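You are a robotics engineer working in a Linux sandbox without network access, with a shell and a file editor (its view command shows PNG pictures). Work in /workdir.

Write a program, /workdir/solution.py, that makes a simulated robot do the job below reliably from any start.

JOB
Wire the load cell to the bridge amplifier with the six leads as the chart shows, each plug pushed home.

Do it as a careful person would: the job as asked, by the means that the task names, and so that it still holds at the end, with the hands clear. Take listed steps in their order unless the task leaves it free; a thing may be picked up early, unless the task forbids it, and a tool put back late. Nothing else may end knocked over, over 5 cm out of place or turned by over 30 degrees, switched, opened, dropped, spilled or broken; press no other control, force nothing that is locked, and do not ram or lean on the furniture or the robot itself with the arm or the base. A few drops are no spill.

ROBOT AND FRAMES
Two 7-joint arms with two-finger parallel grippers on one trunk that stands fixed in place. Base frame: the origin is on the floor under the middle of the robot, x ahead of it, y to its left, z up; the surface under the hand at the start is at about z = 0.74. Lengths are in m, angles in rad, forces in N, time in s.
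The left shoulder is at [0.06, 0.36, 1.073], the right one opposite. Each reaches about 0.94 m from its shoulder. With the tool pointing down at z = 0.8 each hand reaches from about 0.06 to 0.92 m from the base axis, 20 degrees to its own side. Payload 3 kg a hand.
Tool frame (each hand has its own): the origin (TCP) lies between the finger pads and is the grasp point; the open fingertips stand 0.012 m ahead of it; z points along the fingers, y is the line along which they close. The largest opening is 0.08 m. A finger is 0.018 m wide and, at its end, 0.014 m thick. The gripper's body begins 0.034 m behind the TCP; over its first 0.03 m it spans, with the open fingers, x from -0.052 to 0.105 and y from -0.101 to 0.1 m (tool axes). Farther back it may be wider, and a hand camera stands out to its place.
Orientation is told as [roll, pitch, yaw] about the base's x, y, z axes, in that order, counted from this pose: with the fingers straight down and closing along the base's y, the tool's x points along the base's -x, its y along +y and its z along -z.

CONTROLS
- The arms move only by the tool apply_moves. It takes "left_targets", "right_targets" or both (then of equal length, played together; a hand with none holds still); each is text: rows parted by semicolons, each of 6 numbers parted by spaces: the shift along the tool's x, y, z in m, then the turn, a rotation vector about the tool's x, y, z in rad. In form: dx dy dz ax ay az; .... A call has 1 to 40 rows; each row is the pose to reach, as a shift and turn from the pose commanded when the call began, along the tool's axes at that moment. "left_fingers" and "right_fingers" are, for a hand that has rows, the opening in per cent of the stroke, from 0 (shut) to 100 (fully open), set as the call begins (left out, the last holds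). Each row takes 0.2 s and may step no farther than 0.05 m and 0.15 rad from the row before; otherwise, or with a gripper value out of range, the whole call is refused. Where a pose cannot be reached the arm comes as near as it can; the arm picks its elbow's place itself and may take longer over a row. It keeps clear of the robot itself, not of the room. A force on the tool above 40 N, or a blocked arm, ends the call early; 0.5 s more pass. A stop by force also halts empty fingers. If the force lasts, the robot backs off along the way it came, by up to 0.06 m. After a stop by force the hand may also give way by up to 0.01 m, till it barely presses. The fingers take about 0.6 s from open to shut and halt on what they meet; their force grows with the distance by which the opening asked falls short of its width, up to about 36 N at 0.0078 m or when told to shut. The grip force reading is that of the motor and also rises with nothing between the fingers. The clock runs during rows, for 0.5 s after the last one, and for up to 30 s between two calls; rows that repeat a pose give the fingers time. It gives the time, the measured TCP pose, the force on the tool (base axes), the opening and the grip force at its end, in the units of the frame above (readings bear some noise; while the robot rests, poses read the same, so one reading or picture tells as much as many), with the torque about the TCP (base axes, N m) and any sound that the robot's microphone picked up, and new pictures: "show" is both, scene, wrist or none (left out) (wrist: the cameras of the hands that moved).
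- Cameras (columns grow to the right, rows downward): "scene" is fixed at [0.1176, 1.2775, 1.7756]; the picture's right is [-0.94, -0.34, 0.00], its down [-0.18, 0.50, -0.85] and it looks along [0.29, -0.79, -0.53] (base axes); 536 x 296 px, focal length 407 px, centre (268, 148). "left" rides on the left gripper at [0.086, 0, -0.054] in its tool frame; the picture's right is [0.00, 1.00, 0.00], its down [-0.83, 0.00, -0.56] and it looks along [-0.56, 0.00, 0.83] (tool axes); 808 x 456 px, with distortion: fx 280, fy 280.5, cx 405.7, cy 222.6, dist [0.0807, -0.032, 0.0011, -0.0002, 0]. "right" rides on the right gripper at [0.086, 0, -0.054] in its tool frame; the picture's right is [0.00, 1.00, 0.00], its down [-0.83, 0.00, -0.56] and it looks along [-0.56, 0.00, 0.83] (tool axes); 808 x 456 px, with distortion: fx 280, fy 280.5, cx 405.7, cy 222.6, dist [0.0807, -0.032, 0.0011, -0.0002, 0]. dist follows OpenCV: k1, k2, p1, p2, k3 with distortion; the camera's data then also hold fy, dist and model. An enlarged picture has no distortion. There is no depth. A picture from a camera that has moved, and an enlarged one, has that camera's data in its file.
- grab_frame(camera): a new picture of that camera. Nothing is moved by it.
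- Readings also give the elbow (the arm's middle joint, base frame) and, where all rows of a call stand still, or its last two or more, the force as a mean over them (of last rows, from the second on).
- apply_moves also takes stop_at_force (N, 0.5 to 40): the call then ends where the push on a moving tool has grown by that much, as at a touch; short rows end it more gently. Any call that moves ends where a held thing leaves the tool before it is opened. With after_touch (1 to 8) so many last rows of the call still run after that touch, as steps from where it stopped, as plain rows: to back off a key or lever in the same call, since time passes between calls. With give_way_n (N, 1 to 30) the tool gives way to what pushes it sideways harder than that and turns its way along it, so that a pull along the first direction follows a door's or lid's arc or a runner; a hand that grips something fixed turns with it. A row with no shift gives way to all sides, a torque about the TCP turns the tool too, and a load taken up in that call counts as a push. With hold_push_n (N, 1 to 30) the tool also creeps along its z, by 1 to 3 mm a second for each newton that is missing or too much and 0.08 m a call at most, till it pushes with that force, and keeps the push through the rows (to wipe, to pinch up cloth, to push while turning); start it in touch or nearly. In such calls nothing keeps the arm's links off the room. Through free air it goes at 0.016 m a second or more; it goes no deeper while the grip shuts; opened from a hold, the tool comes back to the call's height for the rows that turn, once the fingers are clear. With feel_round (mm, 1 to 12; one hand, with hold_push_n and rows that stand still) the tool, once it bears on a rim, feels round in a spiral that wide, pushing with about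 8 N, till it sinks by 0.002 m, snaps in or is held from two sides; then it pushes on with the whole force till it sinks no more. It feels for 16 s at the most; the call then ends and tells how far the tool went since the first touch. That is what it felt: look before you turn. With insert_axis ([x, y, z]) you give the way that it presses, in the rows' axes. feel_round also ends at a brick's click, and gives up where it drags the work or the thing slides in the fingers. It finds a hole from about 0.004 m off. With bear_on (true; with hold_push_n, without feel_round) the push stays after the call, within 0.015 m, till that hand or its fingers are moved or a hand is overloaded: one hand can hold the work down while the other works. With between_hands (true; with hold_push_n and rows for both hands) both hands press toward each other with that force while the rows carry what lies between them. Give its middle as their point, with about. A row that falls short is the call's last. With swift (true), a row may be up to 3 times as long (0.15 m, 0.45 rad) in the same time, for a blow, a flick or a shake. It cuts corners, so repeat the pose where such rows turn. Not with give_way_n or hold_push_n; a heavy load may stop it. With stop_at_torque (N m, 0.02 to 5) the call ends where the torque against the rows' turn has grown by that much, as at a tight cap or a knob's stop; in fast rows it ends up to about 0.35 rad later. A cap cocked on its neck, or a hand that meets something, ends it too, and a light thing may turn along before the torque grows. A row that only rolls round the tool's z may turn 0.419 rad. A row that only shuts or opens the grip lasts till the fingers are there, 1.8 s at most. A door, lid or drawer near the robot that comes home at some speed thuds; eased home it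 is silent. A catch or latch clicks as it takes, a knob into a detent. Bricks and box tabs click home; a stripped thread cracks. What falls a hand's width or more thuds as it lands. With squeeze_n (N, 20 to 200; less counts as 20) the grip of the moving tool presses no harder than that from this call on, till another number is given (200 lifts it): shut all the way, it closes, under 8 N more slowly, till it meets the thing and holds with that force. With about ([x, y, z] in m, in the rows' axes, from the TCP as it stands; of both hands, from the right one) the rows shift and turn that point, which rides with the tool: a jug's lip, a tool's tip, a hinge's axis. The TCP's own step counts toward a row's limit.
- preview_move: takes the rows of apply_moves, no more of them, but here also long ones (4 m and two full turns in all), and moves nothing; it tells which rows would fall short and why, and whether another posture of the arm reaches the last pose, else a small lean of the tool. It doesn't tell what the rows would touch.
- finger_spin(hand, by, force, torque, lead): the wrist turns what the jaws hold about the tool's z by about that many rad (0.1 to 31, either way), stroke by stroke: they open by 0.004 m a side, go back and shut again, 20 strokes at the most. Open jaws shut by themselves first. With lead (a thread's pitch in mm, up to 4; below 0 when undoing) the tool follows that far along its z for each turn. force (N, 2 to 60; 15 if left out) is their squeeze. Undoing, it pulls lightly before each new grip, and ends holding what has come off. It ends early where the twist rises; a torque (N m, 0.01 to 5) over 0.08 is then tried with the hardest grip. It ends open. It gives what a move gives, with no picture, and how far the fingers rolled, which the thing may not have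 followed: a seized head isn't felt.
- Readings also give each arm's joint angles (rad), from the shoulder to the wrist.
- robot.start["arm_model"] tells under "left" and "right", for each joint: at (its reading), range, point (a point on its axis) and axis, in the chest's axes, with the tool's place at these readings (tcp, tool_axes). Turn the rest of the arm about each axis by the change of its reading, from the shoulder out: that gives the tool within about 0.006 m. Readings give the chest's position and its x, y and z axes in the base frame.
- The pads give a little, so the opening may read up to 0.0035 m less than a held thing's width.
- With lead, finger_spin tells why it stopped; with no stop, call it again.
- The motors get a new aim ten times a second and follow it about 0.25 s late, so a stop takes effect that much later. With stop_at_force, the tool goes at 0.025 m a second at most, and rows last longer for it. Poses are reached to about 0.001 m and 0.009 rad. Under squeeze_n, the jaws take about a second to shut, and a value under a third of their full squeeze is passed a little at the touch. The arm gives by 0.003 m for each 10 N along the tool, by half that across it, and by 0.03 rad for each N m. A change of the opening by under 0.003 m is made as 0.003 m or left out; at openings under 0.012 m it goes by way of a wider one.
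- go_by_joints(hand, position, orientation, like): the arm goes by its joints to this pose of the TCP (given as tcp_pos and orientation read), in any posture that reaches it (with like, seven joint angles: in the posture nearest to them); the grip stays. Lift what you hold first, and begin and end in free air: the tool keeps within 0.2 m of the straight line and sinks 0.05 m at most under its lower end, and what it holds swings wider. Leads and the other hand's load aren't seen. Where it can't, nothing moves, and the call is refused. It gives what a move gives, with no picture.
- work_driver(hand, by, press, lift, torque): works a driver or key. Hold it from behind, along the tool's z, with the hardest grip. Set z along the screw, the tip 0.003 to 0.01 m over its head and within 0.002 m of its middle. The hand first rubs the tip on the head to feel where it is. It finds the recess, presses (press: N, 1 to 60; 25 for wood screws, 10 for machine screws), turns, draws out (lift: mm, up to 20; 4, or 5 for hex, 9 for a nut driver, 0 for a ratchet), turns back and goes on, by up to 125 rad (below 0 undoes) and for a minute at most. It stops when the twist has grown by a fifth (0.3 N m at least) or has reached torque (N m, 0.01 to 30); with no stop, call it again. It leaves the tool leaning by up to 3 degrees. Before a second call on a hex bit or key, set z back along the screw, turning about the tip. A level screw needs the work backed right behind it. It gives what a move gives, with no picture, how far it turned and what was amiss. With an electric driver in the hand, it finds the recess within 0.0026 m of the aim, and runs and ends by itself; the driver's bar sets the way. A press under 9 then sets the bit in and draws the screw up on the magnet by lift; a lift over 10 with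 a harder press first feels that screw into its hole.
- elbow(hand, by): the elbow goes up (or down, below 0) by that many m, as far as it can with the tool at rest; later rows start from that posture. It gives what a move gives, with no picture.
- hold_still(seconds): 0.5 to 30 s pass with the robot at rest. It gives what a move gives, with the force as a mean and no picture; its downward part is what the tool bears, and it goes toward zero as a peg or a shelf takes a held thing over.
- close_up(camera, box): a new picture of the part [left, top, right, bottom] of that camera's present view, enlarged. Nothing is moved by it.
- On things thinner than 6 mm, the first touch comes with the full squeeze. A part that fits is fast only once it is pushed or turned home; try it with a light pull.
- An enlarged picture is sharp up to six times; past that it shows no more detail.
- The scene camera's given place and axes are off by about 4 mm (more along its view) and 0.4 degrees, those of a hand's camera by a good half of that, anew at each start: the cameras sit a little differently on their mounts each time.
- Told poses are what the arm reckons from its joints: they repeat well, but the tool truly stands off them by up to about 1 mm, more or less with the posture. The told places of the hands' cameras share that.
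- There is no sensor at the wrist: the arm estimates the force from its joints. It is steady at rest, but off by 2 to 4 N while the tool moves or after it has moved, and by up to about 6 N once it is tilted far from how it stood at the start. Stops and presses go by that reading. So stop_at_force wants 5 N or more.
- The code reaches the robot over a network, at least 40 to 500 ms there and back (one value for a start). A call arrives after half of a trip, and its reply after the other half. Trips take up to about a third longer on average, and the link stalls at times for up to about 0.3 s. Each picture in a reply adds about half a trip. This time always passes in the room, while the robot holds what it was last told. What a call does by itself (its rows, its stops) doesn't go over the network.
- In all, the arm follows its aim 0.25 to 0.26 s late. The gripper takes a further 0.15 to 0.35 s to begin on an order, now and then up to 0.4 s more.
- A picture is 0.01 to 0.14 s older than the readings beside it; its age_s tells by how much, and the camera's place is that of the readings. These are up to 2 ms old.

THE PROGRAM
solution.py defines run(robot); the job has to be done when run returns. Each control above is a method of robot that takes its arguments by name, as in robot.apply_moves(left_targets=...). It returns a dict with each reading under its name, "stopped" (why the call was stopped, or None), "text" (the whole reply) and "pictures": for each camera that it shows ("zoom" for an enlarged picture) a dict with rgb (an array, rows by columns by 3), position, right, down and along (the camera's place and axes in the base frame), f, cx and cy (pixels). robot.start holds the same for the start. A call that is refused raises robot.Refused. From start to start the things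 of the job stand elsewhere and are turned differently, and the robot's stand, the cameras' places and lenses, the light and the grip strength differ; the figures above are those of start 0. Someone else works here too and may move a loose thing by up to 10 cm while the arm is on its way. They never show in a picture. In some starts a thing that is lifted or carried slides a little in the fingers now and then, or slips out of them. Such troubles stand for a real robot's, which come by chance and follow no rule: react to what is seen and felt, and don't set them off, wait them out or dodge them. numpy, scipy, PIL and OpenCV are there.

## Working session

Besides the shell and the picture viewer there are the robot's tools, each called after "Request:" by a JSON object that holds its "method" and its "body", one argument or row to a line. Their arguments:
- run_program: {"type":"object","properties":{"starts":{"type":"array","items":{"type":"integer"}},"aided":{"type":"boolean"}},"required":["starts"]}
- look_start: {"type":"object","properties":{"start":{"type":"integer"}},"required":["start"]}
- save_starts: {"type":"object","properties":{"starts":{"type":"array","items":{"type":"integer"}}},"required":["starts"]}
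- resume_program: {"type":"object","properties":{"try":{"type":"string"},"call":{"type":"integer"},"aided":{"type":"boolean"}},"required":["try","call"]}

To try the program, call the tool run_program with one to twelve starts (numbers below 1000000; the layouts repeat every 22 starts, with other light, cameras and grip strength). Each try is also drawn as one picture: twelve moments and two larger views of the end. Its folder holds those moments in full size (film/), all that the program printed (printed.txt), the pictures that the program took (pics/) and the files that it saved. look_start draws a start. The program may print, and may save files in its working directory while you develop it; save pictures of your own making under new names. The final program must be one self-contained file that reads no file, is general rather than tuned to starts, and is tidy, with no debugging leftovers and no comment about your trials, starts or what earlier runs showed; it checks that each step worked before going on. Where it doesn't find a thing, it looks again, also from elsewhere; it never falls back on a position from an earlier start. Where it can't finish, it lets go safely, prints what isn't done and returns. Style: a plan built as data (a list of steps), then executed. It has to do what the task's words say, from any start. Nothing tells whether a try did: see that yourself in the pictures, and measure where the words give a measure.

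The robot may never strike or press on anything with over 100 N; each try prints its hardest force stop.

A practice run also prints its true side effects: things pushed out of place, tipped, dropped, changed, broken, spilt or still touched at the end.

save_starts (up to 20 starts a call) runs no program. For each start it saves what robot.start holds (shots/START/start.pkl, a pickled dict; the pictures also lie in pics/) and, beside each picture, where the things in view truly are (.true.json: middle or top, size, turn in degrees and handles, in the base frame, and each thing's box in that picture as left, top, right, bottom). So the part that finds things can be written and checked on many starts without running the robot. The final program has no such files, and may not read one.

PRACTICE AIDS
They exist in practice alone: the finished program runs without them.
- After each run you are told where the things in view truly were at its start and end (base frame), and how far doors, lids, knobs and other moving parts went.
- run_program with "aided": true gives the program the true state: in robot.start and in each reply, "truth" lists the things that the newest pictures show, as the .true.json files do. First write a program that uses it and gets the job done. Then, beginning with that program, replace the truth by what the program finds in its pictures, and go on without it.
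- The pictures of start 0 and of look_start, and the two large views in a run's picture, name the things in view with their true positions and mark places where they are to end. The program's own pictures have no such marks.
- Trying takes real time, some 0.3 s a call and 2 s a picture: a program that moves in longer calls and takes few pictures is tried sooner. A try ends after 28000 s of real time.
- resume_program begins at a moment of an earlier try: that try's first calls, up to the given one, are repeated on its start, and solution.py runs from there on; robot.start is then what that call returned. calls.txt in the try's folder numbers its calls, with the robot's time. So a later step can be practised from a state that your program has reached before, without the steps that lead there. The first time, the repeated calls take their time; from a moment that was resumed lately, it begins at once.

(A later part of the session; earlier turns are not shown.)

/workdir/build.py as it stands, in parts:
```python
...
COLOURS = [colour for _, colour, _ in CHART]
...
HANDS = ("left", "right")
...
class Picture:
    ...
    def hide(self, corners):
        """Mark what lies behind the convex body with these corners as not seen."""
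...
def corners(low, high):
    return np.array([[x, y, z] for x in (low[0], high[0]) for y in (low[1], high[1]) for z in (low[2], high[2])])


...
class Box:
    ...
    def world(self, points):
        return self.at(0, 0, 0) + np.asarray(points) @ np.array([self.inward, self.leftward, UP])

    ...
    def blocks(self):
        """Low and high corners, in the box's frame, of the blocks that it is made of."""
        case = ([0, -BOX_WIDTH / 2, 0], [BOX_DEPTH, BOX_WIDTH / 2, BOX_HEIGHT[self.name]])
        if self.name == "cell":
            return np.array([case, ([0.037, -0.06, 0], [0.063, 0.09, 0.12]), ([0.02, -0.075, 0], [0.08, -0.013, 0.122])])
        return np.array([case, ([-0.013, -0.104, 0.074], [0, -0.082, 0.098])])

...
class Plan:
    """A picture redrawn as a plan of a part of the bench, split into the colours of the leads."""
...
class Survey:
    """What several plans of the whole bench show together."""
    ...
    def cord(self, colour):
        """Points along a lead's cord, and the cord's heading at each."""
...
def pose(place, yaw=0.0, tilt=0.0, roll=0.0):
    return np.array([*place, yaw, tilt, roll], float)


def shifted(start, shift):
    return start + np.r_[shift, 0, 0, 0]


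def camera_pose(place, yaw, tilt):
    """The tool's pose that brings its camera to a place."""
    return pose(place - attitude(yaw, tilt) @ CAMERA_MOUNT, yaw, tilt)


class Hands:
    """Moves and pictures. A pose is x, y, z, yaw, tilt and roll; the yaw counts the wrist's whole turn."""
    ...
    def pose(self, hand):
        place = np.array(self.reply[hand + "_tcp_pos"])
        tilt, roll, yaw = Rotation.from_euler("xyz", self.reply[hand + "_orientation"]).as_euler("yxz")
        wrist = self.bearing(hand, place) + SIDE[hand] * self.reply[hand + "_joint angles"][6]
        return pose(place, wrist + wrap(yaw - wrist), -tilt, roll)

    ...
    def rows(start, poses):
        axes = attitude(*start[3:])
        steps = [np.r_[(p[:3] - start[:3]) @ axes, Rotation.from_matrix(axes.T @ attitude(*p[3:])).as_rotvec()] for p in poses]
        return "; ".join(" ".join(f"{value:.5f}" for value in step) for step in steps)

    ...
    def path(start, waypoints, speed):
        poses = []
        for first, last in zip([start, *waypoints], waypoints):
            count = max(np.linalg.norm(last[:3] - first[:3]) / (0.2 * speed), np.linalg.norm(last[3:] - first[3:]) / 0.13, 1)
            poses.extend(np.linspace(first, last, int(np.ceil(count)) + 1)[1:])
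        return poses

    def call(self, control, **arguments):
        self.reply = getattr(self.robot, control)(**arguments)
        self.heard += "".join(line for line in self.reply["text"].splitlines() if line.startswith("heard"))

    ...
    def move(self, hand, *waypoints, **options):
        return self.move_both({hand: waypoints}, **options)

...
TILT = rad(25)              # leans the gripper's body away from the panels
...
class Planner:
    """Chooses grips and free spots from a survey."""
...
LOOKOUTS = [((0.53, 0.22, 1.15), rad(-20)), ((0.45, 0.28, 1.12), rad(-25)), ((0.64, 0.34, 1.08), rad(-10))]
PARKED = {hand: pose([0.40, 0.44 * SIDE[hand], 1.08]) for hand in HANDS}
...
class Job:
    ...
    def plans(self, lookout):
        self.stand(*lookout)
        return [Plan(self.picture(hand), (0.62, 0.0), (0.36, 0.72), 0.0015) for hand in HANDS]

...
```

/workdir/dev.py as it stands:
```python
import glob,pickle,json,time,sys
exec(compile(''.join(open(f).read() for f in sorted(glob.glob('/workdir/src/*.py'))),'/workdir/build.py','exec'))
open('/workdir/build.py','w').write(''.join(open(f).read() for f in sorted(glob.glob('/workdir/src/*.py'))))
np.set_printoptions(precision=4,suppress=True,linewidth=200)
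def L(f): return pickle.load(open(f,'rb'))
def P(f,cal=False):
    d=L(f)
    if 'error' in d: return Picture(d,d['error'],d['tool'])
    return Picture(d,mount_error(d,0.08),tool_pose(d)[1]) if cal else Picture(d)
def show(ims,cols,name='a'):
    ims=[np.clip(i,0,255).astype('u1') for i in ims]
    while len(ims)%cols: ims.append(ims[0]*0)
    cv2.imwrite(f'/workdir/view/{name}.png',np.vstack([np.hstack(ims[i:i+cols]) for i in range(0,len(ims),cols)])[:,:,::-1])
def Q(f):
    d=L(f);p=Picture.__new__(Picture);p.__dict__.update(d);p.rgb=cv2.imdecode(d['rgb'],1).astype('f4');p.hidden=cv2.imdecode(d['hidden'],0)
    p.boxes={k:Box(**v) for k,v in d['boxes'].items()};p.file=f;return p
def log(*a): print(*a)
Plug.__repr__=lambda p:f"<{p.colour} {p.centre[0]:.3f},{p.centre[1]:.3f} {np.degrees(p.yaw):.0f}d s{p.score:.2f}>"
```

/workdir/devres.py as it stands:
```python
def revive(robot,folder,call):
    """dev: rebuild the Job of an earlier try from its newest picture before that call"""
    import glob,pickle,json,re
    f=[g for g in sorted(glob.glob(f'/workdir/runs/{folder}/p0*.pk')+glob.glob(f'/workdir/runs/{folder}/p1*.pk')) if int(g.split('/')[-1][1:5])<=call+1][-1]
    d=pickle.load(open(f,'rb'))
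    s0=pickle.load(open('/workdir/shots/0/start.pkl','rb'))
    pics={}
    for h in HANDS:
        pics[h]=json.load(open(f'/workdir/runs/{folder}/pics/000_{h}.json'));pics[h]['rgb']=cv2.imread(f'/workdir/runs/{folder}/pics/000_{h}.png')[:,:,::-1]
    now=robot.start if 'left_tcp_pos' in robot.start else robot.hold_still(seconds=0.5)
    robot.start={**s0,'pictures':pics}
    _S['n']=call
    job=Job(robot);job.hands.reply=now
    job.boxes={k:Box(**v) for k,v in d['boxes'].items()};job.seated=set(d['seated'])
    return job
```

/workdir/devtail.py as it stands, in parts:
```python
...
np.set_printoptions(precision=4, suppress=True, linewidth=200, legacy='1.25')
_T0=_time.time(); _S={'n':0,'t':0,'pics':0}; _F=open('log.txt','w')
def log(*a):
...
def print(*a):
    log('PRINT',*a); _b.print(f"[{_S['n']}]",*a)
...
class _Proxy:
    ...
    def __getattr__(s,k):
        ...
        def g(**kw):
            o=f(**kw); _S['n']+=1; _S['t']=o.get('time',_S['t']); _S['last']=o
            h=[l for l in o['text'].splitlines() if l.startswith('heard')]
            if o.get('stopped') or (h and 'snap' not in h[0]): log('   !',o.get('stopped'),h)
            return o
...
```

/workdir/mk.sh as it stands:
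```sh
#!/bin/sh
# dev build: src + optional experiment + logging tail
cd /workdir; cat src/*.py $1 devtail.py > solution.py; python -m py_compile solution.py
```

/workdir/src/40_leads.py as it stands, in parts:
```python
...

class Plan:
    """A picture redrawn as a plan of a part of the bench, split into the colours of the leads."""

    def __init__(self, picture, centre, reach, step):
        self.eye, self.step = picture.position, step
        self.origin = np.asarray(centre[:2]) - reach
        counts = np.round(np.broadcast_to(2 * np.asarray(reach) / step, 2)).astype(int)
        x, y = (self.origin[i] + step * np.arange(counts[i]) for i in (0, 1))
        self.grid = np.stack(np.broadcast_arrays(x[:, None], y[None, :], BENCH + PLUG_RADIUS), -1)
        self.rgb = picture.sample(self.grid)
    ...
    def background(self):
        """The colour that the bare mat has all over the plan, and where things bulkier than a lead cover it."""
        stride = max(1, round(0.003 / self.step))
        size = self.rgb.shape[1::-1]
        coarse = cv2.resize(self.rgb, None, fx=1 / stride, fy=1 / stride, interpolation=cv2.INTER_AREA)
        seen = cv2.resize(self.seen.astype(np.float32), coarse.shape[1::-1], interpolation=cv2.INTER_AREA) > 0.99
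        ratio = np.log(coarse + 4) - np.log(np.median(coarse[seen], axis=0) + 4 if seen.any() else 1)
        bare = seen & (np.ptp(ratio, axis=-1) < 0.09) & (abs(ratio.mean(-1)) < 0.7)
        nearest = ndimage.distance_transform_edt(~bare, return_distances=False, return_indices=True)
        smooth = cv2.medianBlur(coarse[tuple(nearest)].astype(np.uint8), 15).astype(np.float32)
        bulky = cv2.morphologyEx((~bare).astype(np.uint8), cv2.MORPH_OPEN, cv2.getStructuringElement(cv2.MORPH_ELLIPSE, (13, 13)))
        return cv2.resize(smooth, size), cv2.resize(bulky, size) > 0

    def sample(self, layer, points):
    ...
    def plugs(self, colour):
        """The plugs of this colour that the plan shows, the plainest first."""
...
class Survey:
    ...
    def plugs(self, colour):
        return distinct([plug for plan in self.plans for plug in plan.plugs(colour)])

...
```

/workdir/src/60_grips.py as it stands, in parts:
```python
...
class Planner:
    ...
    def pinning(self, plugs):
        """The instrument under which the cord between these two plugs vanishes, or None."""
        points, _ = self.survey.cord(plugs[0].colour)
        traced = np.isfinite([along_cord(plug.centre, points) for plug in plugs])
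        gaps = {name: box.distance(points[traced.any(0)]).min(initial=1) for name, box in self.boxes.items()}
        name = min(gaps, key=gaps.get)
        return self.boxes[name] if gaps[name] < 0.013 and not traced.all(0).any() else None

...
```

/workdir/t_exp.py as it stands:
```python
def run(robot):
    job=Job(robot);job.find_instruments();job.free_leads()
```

View /workdir/runs/026_start0/film.png

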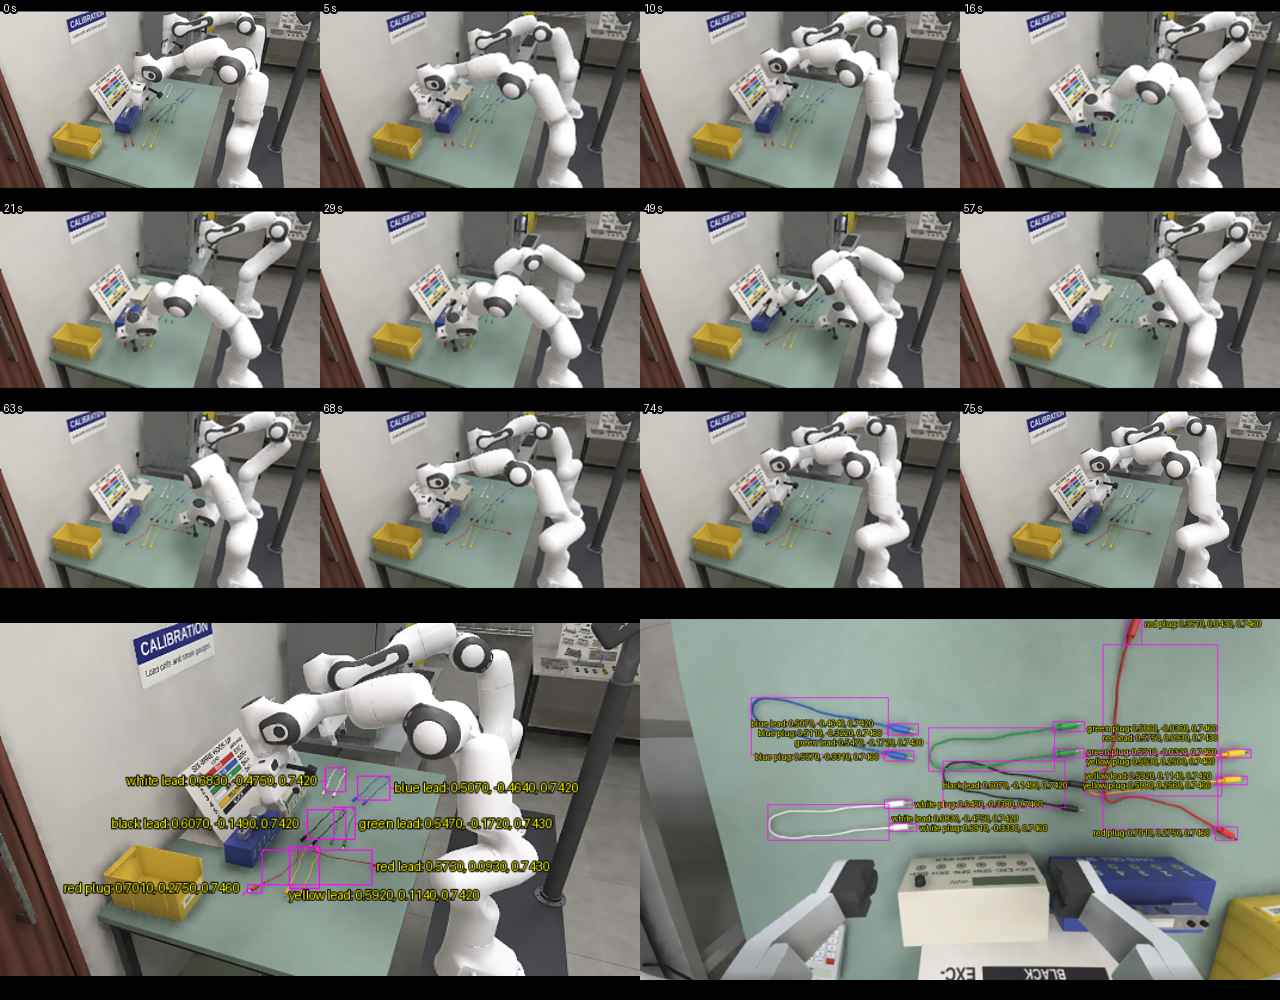

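View /workdir/runs/026_start7/film.png

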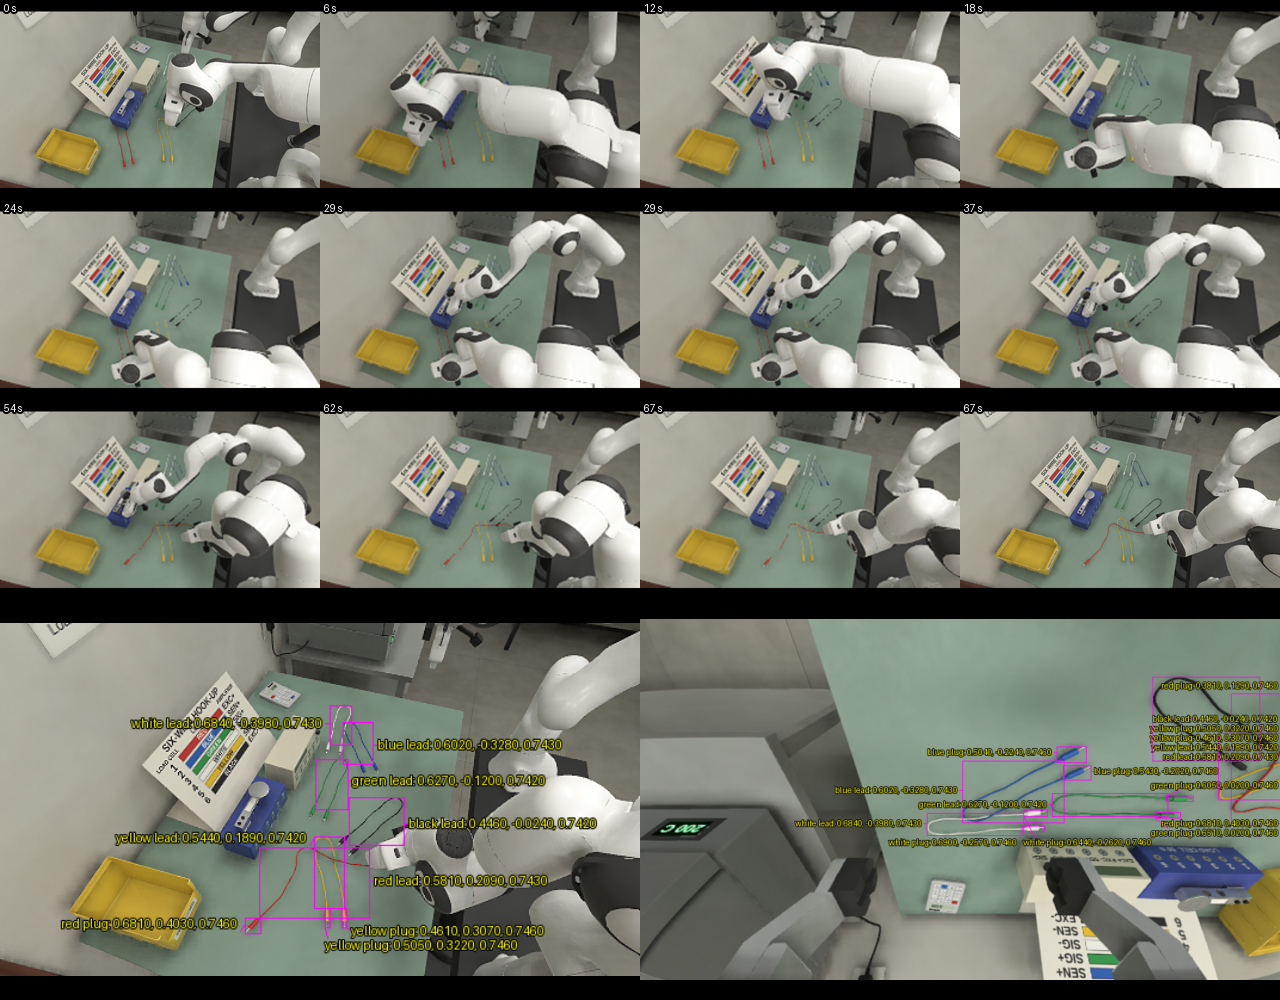

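View /workdir/runs/026_start5/film.png

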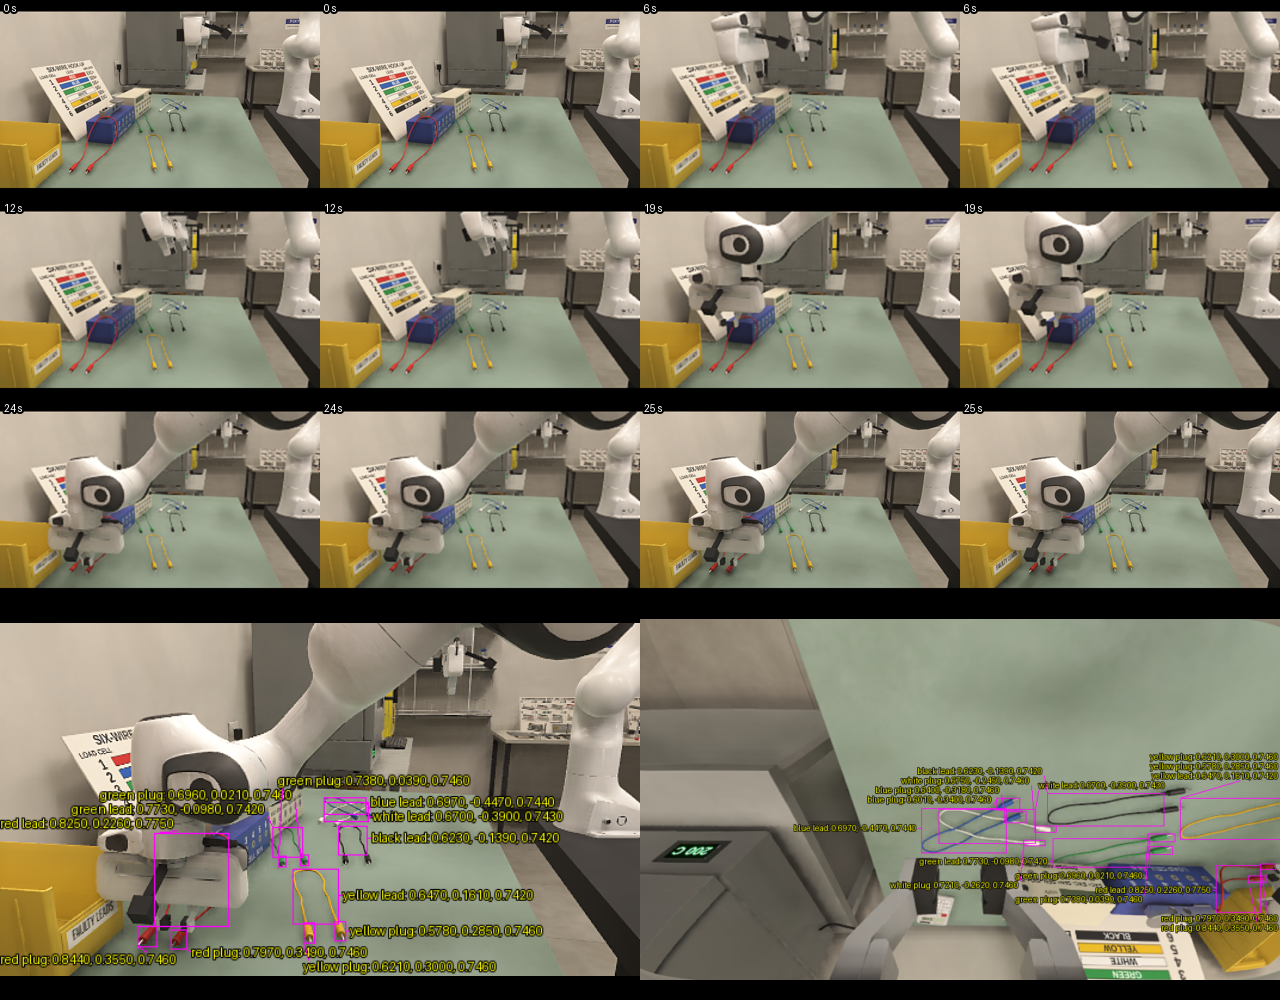

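```bash
cd /workdir && ls runs/026_start7 && tail -8 runs/026_start7/calls.txt | cut -c1-250; cat kin.py; cat ov2.py
```

```text
calls.txt
film
film.png
log.txt
p0002_find_instruments_l.pk
p0003_find_instruments_r.pk
p0005_plans_l.pk
p0006_plans_r.pk
p0008_plans_l.pk
p0009_plans_r.pk
p0011_plans_l.pk
p0012_plans_r.pk
p0014_aim_lz.pk
p0022_draw_out_l.pk
pics
printed.txt
solution.py
22 37.6 s grab_frame
23 53.6 s apply_moves
24 57.7 s apply_moves
25 62.0 s apply_moves
26 63.0 s apply_moves
27 64.4 s apply_moves
28 65.7 s apply_moves
29 67.3 s apply_moves
import numpy as np, pickle
from scipy.spatial.transform import Rotation as Rot
from scipy.optimize import least_squares
AM=pickle.load(open('/workdir/shots/0/start.pkl','rb'))['arm_model']
def fk(h,q):
    m=AM[h];R=np.eye(3);t=np.array([0,0,1.073]);P=[]
    for a,p,d in zip(m['axis'],m['point'],np.asarray(q)-m['at']):
        p=np.array(p);P.append(t+R@p)
        Q=Rot.from_rotvec(np.array(a)*d).as_matrix();t=t+R@(p-Q@p);R=R@Q
    return t+R@m['tcp'],R@np.array(m['tool_axes']).T,P
def ik(h,p,R,q0=None):
    m=AM[h];lo,hi=np.array(m['range']).T
    def f(q):
        a,B,_=fk(h,q);return np.r_[a-p,0.2*Rot.from_matrix(B@R.T).as_rotvec()]
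    r=least_squares(f,m['at'] if q0 is None else q0,bounds=(lo,hi),max_nfev=60);return r.x,np.linalg.norm(r.fun)
from dev import *
B=L('sv/boxes.pkl')
def mosaic(i,res=0.001):
    y0=0.50 if i not in (5,9) else 0.26
    X,Y=np.meshgrid(np.arange(0.94,0.56,-res)[:380],np.arange(y0,y0-0.6,-res)[:560],indexing='ij')
    G=np.stack([X,Y,X*0+0.744],-1)
    a=P(f'sv/{i}/topl.pkl').sample(G);b=P(f'sv/{i}/topr.pkl').sample(G)
    s=L(f'shots/{i}/start.pkl')['pictures']
    a=Picture(s['left']).sample(G)
    m=np.where((Y>-0.05)[...,None],a,b).astype('u1').copy()
    for bx in (Box(n,*B[i,n]) for n in LABELS):
        px=lambda p:(int((y0-p[1])/res),int((0.94-p[0])/res))
        cv2.polylines(m,[np.array([px(bx.at(u,v,0)) for u,v in((0,.118),(.1,.118),(.1,-.118),(0,-.118))])],True,(255,0,255))
        for u in(.015,.085):
            for v in(.103,-.103): cv2.circle(m,px(bx.at(u,v,0)),7,(255,255,0))
    cv2.putText(m,str(i),(5,25),0,0.9,(255,0,255),2)
    return m
show([mosaic(i) for i in map(int,sys.argv[1:])],3)
```

```bash
cd /workdir
cat >> dev.py <<'E'
class FakeRobot:
    def __init__(s,i): s.start=L(f'/workdir/shots/{i}/start.pkl')
def planner_of(run,lo=0,hi=12,start=None):
    fs=[f for f in sorted(glob.glob(f'/workdir/runs/{run}/p*plans_*.pk')) if lo<=int(f.split('/')[-1][1:5])<=hi]
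    ps=[Q(f) for f in fs];sv=Survey([Plan(p,(0.62,0.0),(0.36,0.72),0.0015) for p in ps])
    i=int(run.split('start')[1].split('_')[0]) if start is None else start
    return Planner(Hands(FakeRobot(i if i<40 else i%22)),ps[-1].boxes,sv,sv.seen),ps
E
cat > /tmp/a.py <<'E'
from dev import *
ims=[]
for run in ('026_start5','026_start13'):
    pl,ps=planner_of(run)
    sv=pl.survey
    print(run,pl.hands.shoulder)
    for k in (0,2,4):
        m=sv.plans[k].rgb.copy()
        e=cv2.morphologyEx(sv.seen.astype('u1'),cv2.MORPH_GRADIENT,np.ones((2,2)))>0
        m[e]=(255,0,255)
        pts,_=sv.cord('red');c=((pts[:,:2]-sv.plans[0].origin)/sv.step).round().astype(int)
        if k==0: m[c[:,0],c[:,1]]=(0,255,255)
        m=m[::-1,::-1][:280,90:480]
        ims.append(cv2.resize(m,None,fx=1.5,fy=1.5,interpolation=cv2.INTER_LINEAR))
show(ims,3)
for i in range(22): print(i,Hands(FakeRobot(i)).shoulder['left'],end='; ')
E
python /tmp/a.py
```

```text
026_start5 {'left': array([0.0599, 0.3601, 1.073 ]), 'right': array([ 0.0599, -0.3599,  1.073 ])}
026_start13 {'left': array([0.0604, 0.3601, 1.0729]), 'right': array([ 0.0604, -0.3599,  1.0729])}
0 [0.06   0.36   1.0731]; 1 [0.0601 0.3598 1.0732]; 2 [0.0598 0.36   1.073 ]; 3 [0.0601 0.3601 1.0731]; 4 [0.06  0.36  1.073]; 5 [0.0599 0.3601 1.073 ]; 6 [0.0598 0.3599 1.073 ]; 7 [0.0599 0.3599 1.0728]; 8 [0.06   0.3601 1.073 ]; 9 [0.06   0.3601 1.0732]; 10 [0.0599 0.3601 1.073 ]; 11 [0.06   0.3599 1.0731]; 12 [0.06   0.36   1.0728]; 13 [0.0604 0.3601 1.0729]; 14 [0.06   0.3601 1.073 ]; 15 [0.0601 0.36   1.0731]; 16 [0.06   0.3599 1.073 ]; 17 [0.0599 0.36   1.0731]; 18 [0.06   0.36   1.0731]; 19 [0.0599 0.36   1.0729]; 20 [0.0599 0.3598 1.0731]; 21 [0.0598 0.3599 1.073 ]; 
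```

View /workdir/view/a.png

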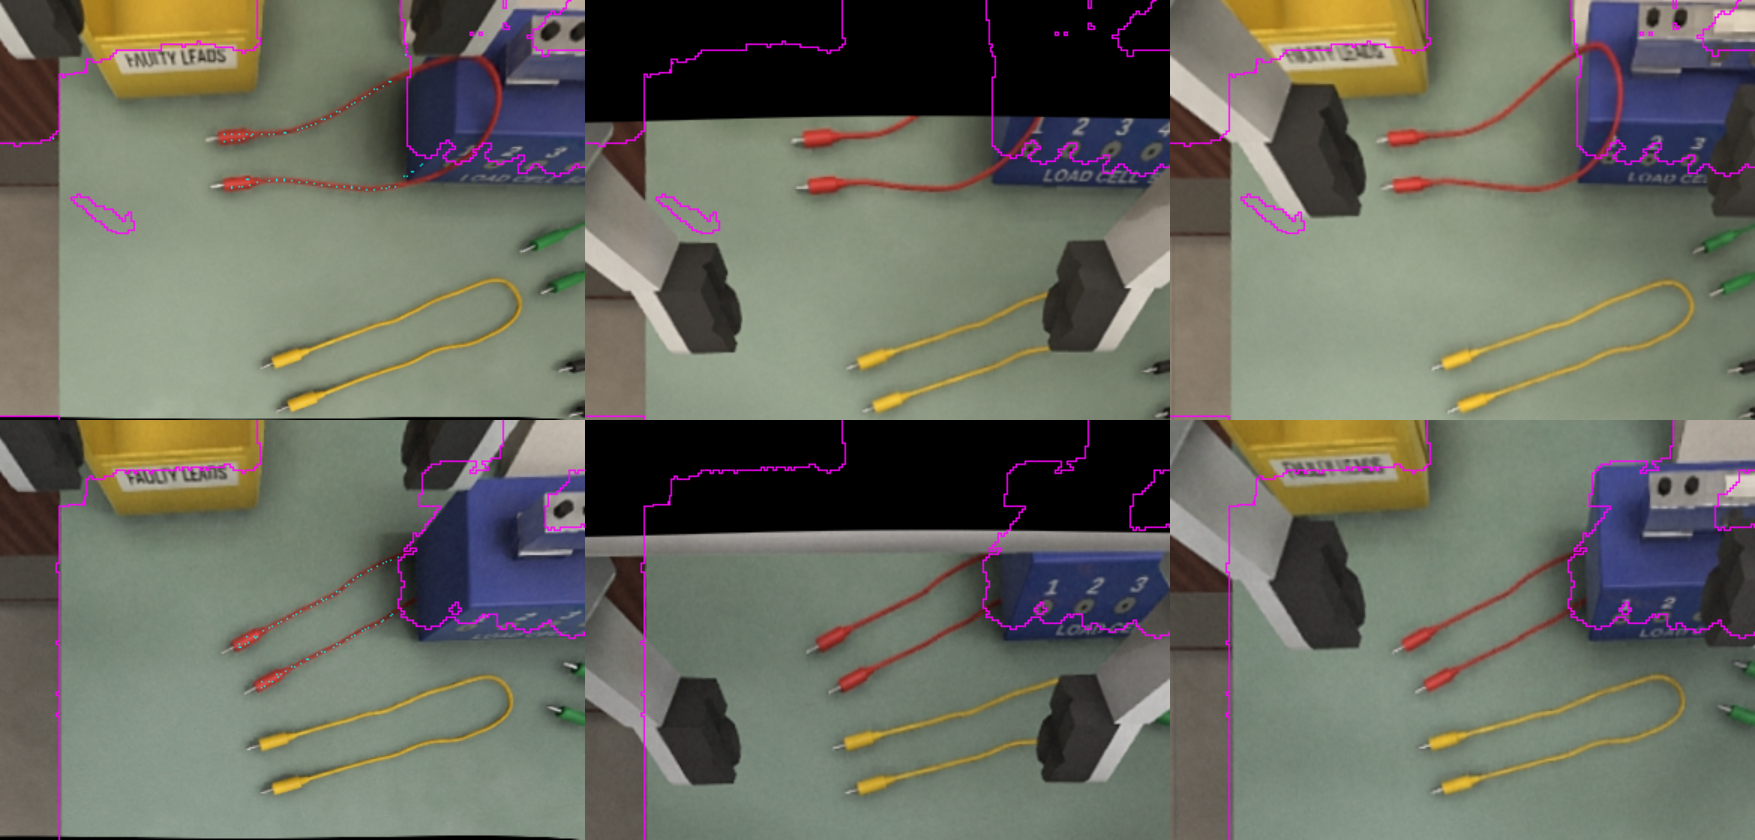

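```bash
cd /workdir && python - <<'E'
import re
def sub(f,a,b):
    s=open(f).read();assert s.count(a)==1,(f,a,s.count(a));open(f,'w').write(s.replace(a,b))
sub('src/40_leads.py','''        bulky = cv2.morphologyEx((~bare).astype(np.uint8), cv2.MORPH_OPEN, cv2.getStructuringElement(cv2.MORPH_ELLIPSE, (13, 13)))
        return cv2.resize(smooth, size), cv2.resize(bulky, size) > 0
''','''        bulky = ndimage.binary_propagation(wider_than(~bare, 13), mask=wider_than(~bare, 7))
        return cv2.resize(smooth, size), cv2.resize(bulky.astype(np.uint8), size) > 0
''')
sub('src/40_leads.py','''class Plan:
''','''def wider_than(mask, cells):
    disc = cv2.getStructuringElement(cv2.MORPH_ELLIPSE, (cells, cells))
    return cv2.morphologyEx(mask.astype(np.uint8), cv2.MORPH_OPEN, disc) > 0


class Plan:
''')
sub('src/60_grips.py','gaps[name] < 0.013','gaps[name] < 0.03')
sub('dev.py','''    ps=[Q(f) for f in fs];sv''','''    ps=[Q(f) for f in fs]
    for p in ps:
        for box in p.boxes.values():
            for low, high in box.blocks(): p.hide(box.world(corners(low - 0.001, high + 0.001)))
    sv''')
sub('devtail.py','''            h=[l for''','''            if 'left_elbow' in o: _b.print(_S['n'],*[f"{h} {o[h+'_tcp_pos']} {o[h+'_orientation']} e{o[h+'_elbow']} q{o[h+'_joint angles']} f{o[h+'_wrist_force']} w{o[h+'_grip_width']}" for h in HANDS],file=_J,flush=True)
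            h=[l for''')
sub('devtail.py',"_F=open('log.txt','w')","_F=open('log.txt','w'); _J=open('joints.txt','w')")
E
cat > ed.py <<'E'
def sub(f,a,b):
    f='/workdir/'+f
    s=open(f).read();assert s.count(a)==1,(f,a,s.count(a));open(f,'w').write(s.replace(a,b))
E
cat > /tmp/a.py <<'E'
from dev import *
ims=[]
for i in (5,13,0,11,3,7):
    run=f'026_start{i}'
    pl,ps=planner_of(run)
    sv=pl.survey
    print(i,[(c,pl.pinning(sv.plugs(c)[:2]) and pl.pinning(sv.plugs(c)[:2]).name) for c in COLOURS])
    m=sv.plans[0].rgb.copy()
    e=cv2.morphologyEx(sv.seen.astype('u1'),cv2.MORPH_GRADIENT,np.ones((2,2)))>0
    m[e]=(255,0,255)
    pts,_=sv.cord('red');c=((pts[:,:2]-sv.plans[0].origin)/sv.step).round().astype(int)
    m[c[:,0],c[:,1]]=(0,255,255)
    m=m[::-1,::-1][:240,90:480]
    ims.append(cv2.resize(m,None,fx=1.3,fy=1.3,interpolation=cv2.INTER_LINEAR))
show(ims,3)
E
python /tmp/a.py
```

```text
5 [('red', 'cell'), ('blue', None), ('green', 'amplifier'), ('white', None), ('yellow', None), ('black', None)]
13 [('red', 'cell'), ('blue', None), ('green', None), ('white', None), ('yellow', None), ('black', None)]
0 [('red', 'cell'), ('blue', None), ('green', None), ('white', None), ('yellow', None), ('black', None)]
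11 [('red', 'cell'), ('blue', None), ('green', None), ('white', None), ('yellow', None), ('black', None)]
3 [('red', 'cell'), ('blue', None), ('green', 'amplifier'), ('white', None), ('yellow', None), ('black', None)]
7 [('red', 'cell'), ('blue', None), ('green', None), ('white', None), ('yellow', None), ('black', None)]
```

View /workdir/view/a.png

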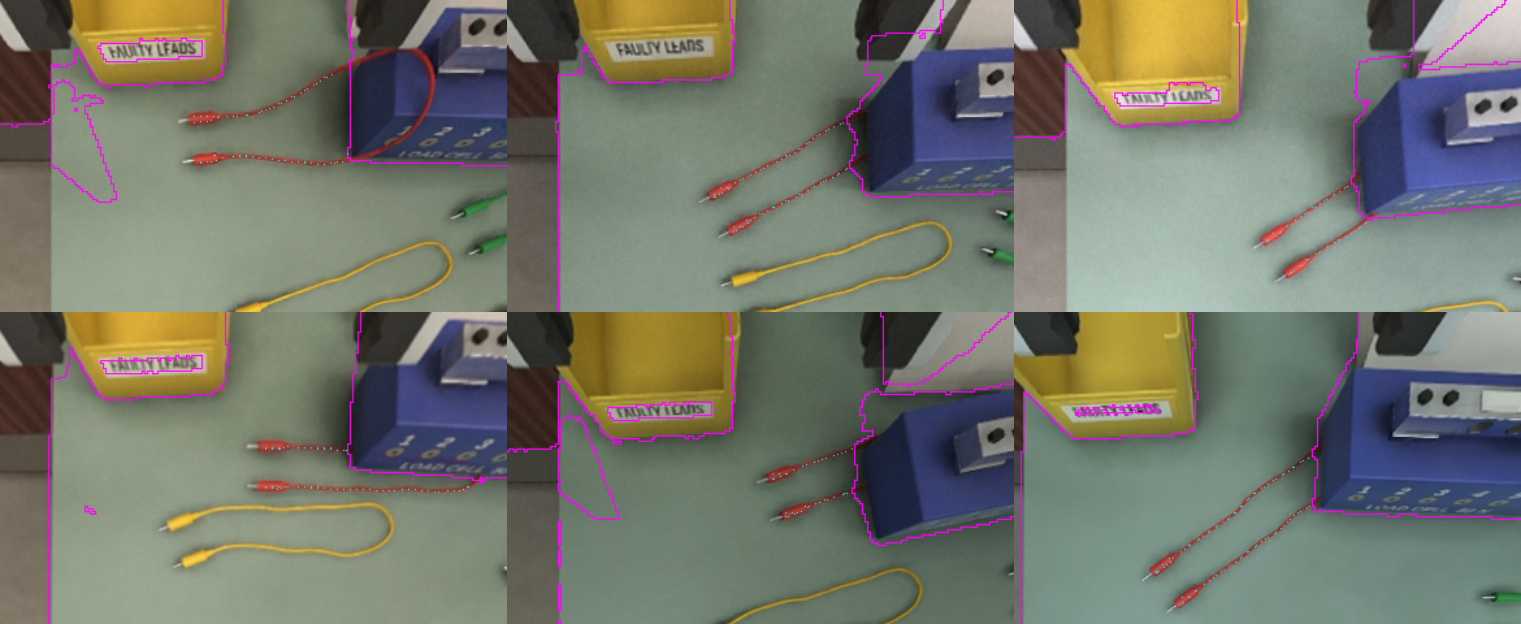

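```bash
cd /workdir && cp t_exp.py t_free.py && cat devres.py > t_exp.py && cat >> t_exp.py <<'E'

def run(robot):
    job=revive(robot,'026_start7',28);h=job.hands
    def st(): print(h.pose('left'),h.reply['left_elbow'],h.reply['left_joint angles'],h.reply['stopped'])
    st()
    p=h.pose('left')
    for d in ([0,0,.1],[.1,0,0],[.1,0,.1],[0,.1,.1],[0,-.1,.1]):
        r=robot.preview_move(left_targets=h.rows(p,h.path(p,[shifted(p,d)],0.1)))
        print(d,r['text'][:400])
    print(robot.start['arm_model']['left']['range'])
    h.move('left',shifted(p,[0,0,.09]),opening=0.08);st()
    h.move('left',shifted(p,[0.05,0,.09]));st()
    h.move('left',PARKED['left']);st()
E
./mk.sh t_exp.py
```

```text
(no output)
```

Request:
{"method": "resume_program", "body": {
  "try": "026_start7",
  "call": 28
}}

```text
start 7: the program ran to its end; ended at 74 s after 8 calls; force stops 0; side effects: none; picture: runs/027_start7/film.png
truly, at the start (base frame, m): red lead middle [0.752, 0.291, 0.742]; red plug middle [0.648, 0.389, 0.746], turned 40.0 degrees; red plug middle [0.685, 0.417, 0.746], turned -147.0 degrees; blue lead middle [0.602, -0.328, 0.743]; blue plug middle [0.504, -0.224, 0.746], turned 35.0 degrees; blue plug middle [0.543, -0.202, 0.746], turned 32.0 degrees; green lead middle [0.627, -0.12, 0.742]; green plug middle [0.605, 0.02, 0.746], turned 174.0 degrees; green plug middle [0.651, 0.02, 0.746], turned 172.0 degrees; white lead middle [0.684, -0.398, 0.743]; white plug middle [0.644, -0.262, 0.746], turned -173.0 degrees; white plug middle [0.69, -0.257, 0.746], turned -176.0 degrees; yellow lead middle [0.544, 0.189, 0.742]; yellow plug middle [0.461, 0.307, 0.746], turned -167.0 degrees; yellow plug middle [0.505, 0.322, 0.746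], turned 22.0 degrees; black lead middle [0.446, -0.024, 0.742]
truly, at the end (base frame, m): red lead middle [0.581, 0.209, 0.743]; red plug middle [0.381, 0.129, 0.746], turned -80.0 degrees; red plug middle [0.681, 0.403, 0.746], turned 156.0 degrees; blue lead middle [0.602, -0.328, 0.743]; blue plug middle [0.504, -0.224, 0.746], turned 35.0 degrees; blue plug middle [0.543, -0.202, 0.746], turned 32.0 degrees; green lead middle [0.627, -0.12, 0.742]; green plug middle [0.605, 0.02, 0.746], turned 174.0 degrees; green plug middle [0.651, 0.02, 0.746], turned 172.0 degrees; white lead middle [0.684, -0.398, 0.743]; white plug middle [0.644, -0.262, 0.746], turned -173.0 degrees; white plug middle [0.69, -0.257, 0.746], turned -176.0 degrees; yellow lead middle [0.544, 0.189, 0.742]; yellow plug middle [0.461, 0.307, 0.746], turned -168.0 degrees; yellow plug middle [0.505, 0.322, 0.746], turned 22.0 degrees; black lead middle [0.446, -0.024, 0.742]
[28] [ 0.3753  0.132   0.8162 -0.8971  0.433  -0.0045] [0.225, 0.3228, 1.3531] [-0.049, 0.311, 0.572, 2.929, -0.03, -0.445, -0.4] None
[29] [0, 0, 0.1] every row is in reach
[30] [0.1, 0, 0] every row is in reach
[31] [0.1, 0, 0.1] every row is in reach
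[32] [0, 0.1, 0.1] every row is in reach
[33] [0, -0.1, 0.1] every row is in reach
[33] [[-2.86234, 2.86234], [-1.72788, 1.72788], [-2.86234, 2.86234], [0.10472, 3.03687], [-2.86234, 2.86234], [-0.57596, 3.12414], [-3.64774, 2.07694]]
[34] [ 0.3749  0.1313  0.9063 -0.9028  0.431  -0.0018] [0.1351, 0.418, 1.386] [-1.621, 0.257, 1.909, 2.885, -1.121, -0.016, 0.476] None
[35] [ 0.4256  0.1317  0.9063 -0.8975  0.431  -0.0055] [0.1639, 0.4209, 1.3761] [-1.281, 0.281, 1.56, 2.782, -0.937, 0.019, 0.269] None
[36] [ 0.3985  0.4408  1.08   -0.002   0.005   0.002 ] [-0.0659, 0.5661, 1.2929] [-2.374, 0.99, 2.311, 2.602, -0.681, 1.384, 0.37] None
```

```bash
cd /workdir && cat devres.py > t_exp.py && cat >> t_exp.py <<'E'

def run(robot):
    job=revive(robot,'026_start7',28);h=job.hands
    def st(): print(h.reply['time'],h.pose('left'),h.reply['left_elbow'],h.reply['left_joint angles'],h.reply['stopped'])
    p=h.pose('left')
    h.move('left',shifted(p,[0,0,.09]),opening=0.08);st()
    h.move('left',PARKED['left']);st()
    print(h.reply['right_elbow'],h.reply['right_joint angles'])
    h.move('left',camera_pose(LOOKOUTS[0][0],0,LOOKOUTS[0][1]));st()
    h.move('left',camera_pose((0.62, 0.17, 0.93),0,TILT));st()
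    h.move('left',camera_pose(LOOKOUTS[0][0],0,LOOKOUTS[0][1]));st()
    h.call('go_by_joints',hand='left',position=[.5,.36,1.08],orientation=[0,0,0],like=robot.start['left_joint angles']);st()
    print(h.reply['text'][:300])
    h.move('left',PARKED['left']);st()
E
./mk.sh t_exp.py
```

```text
(no output)
```

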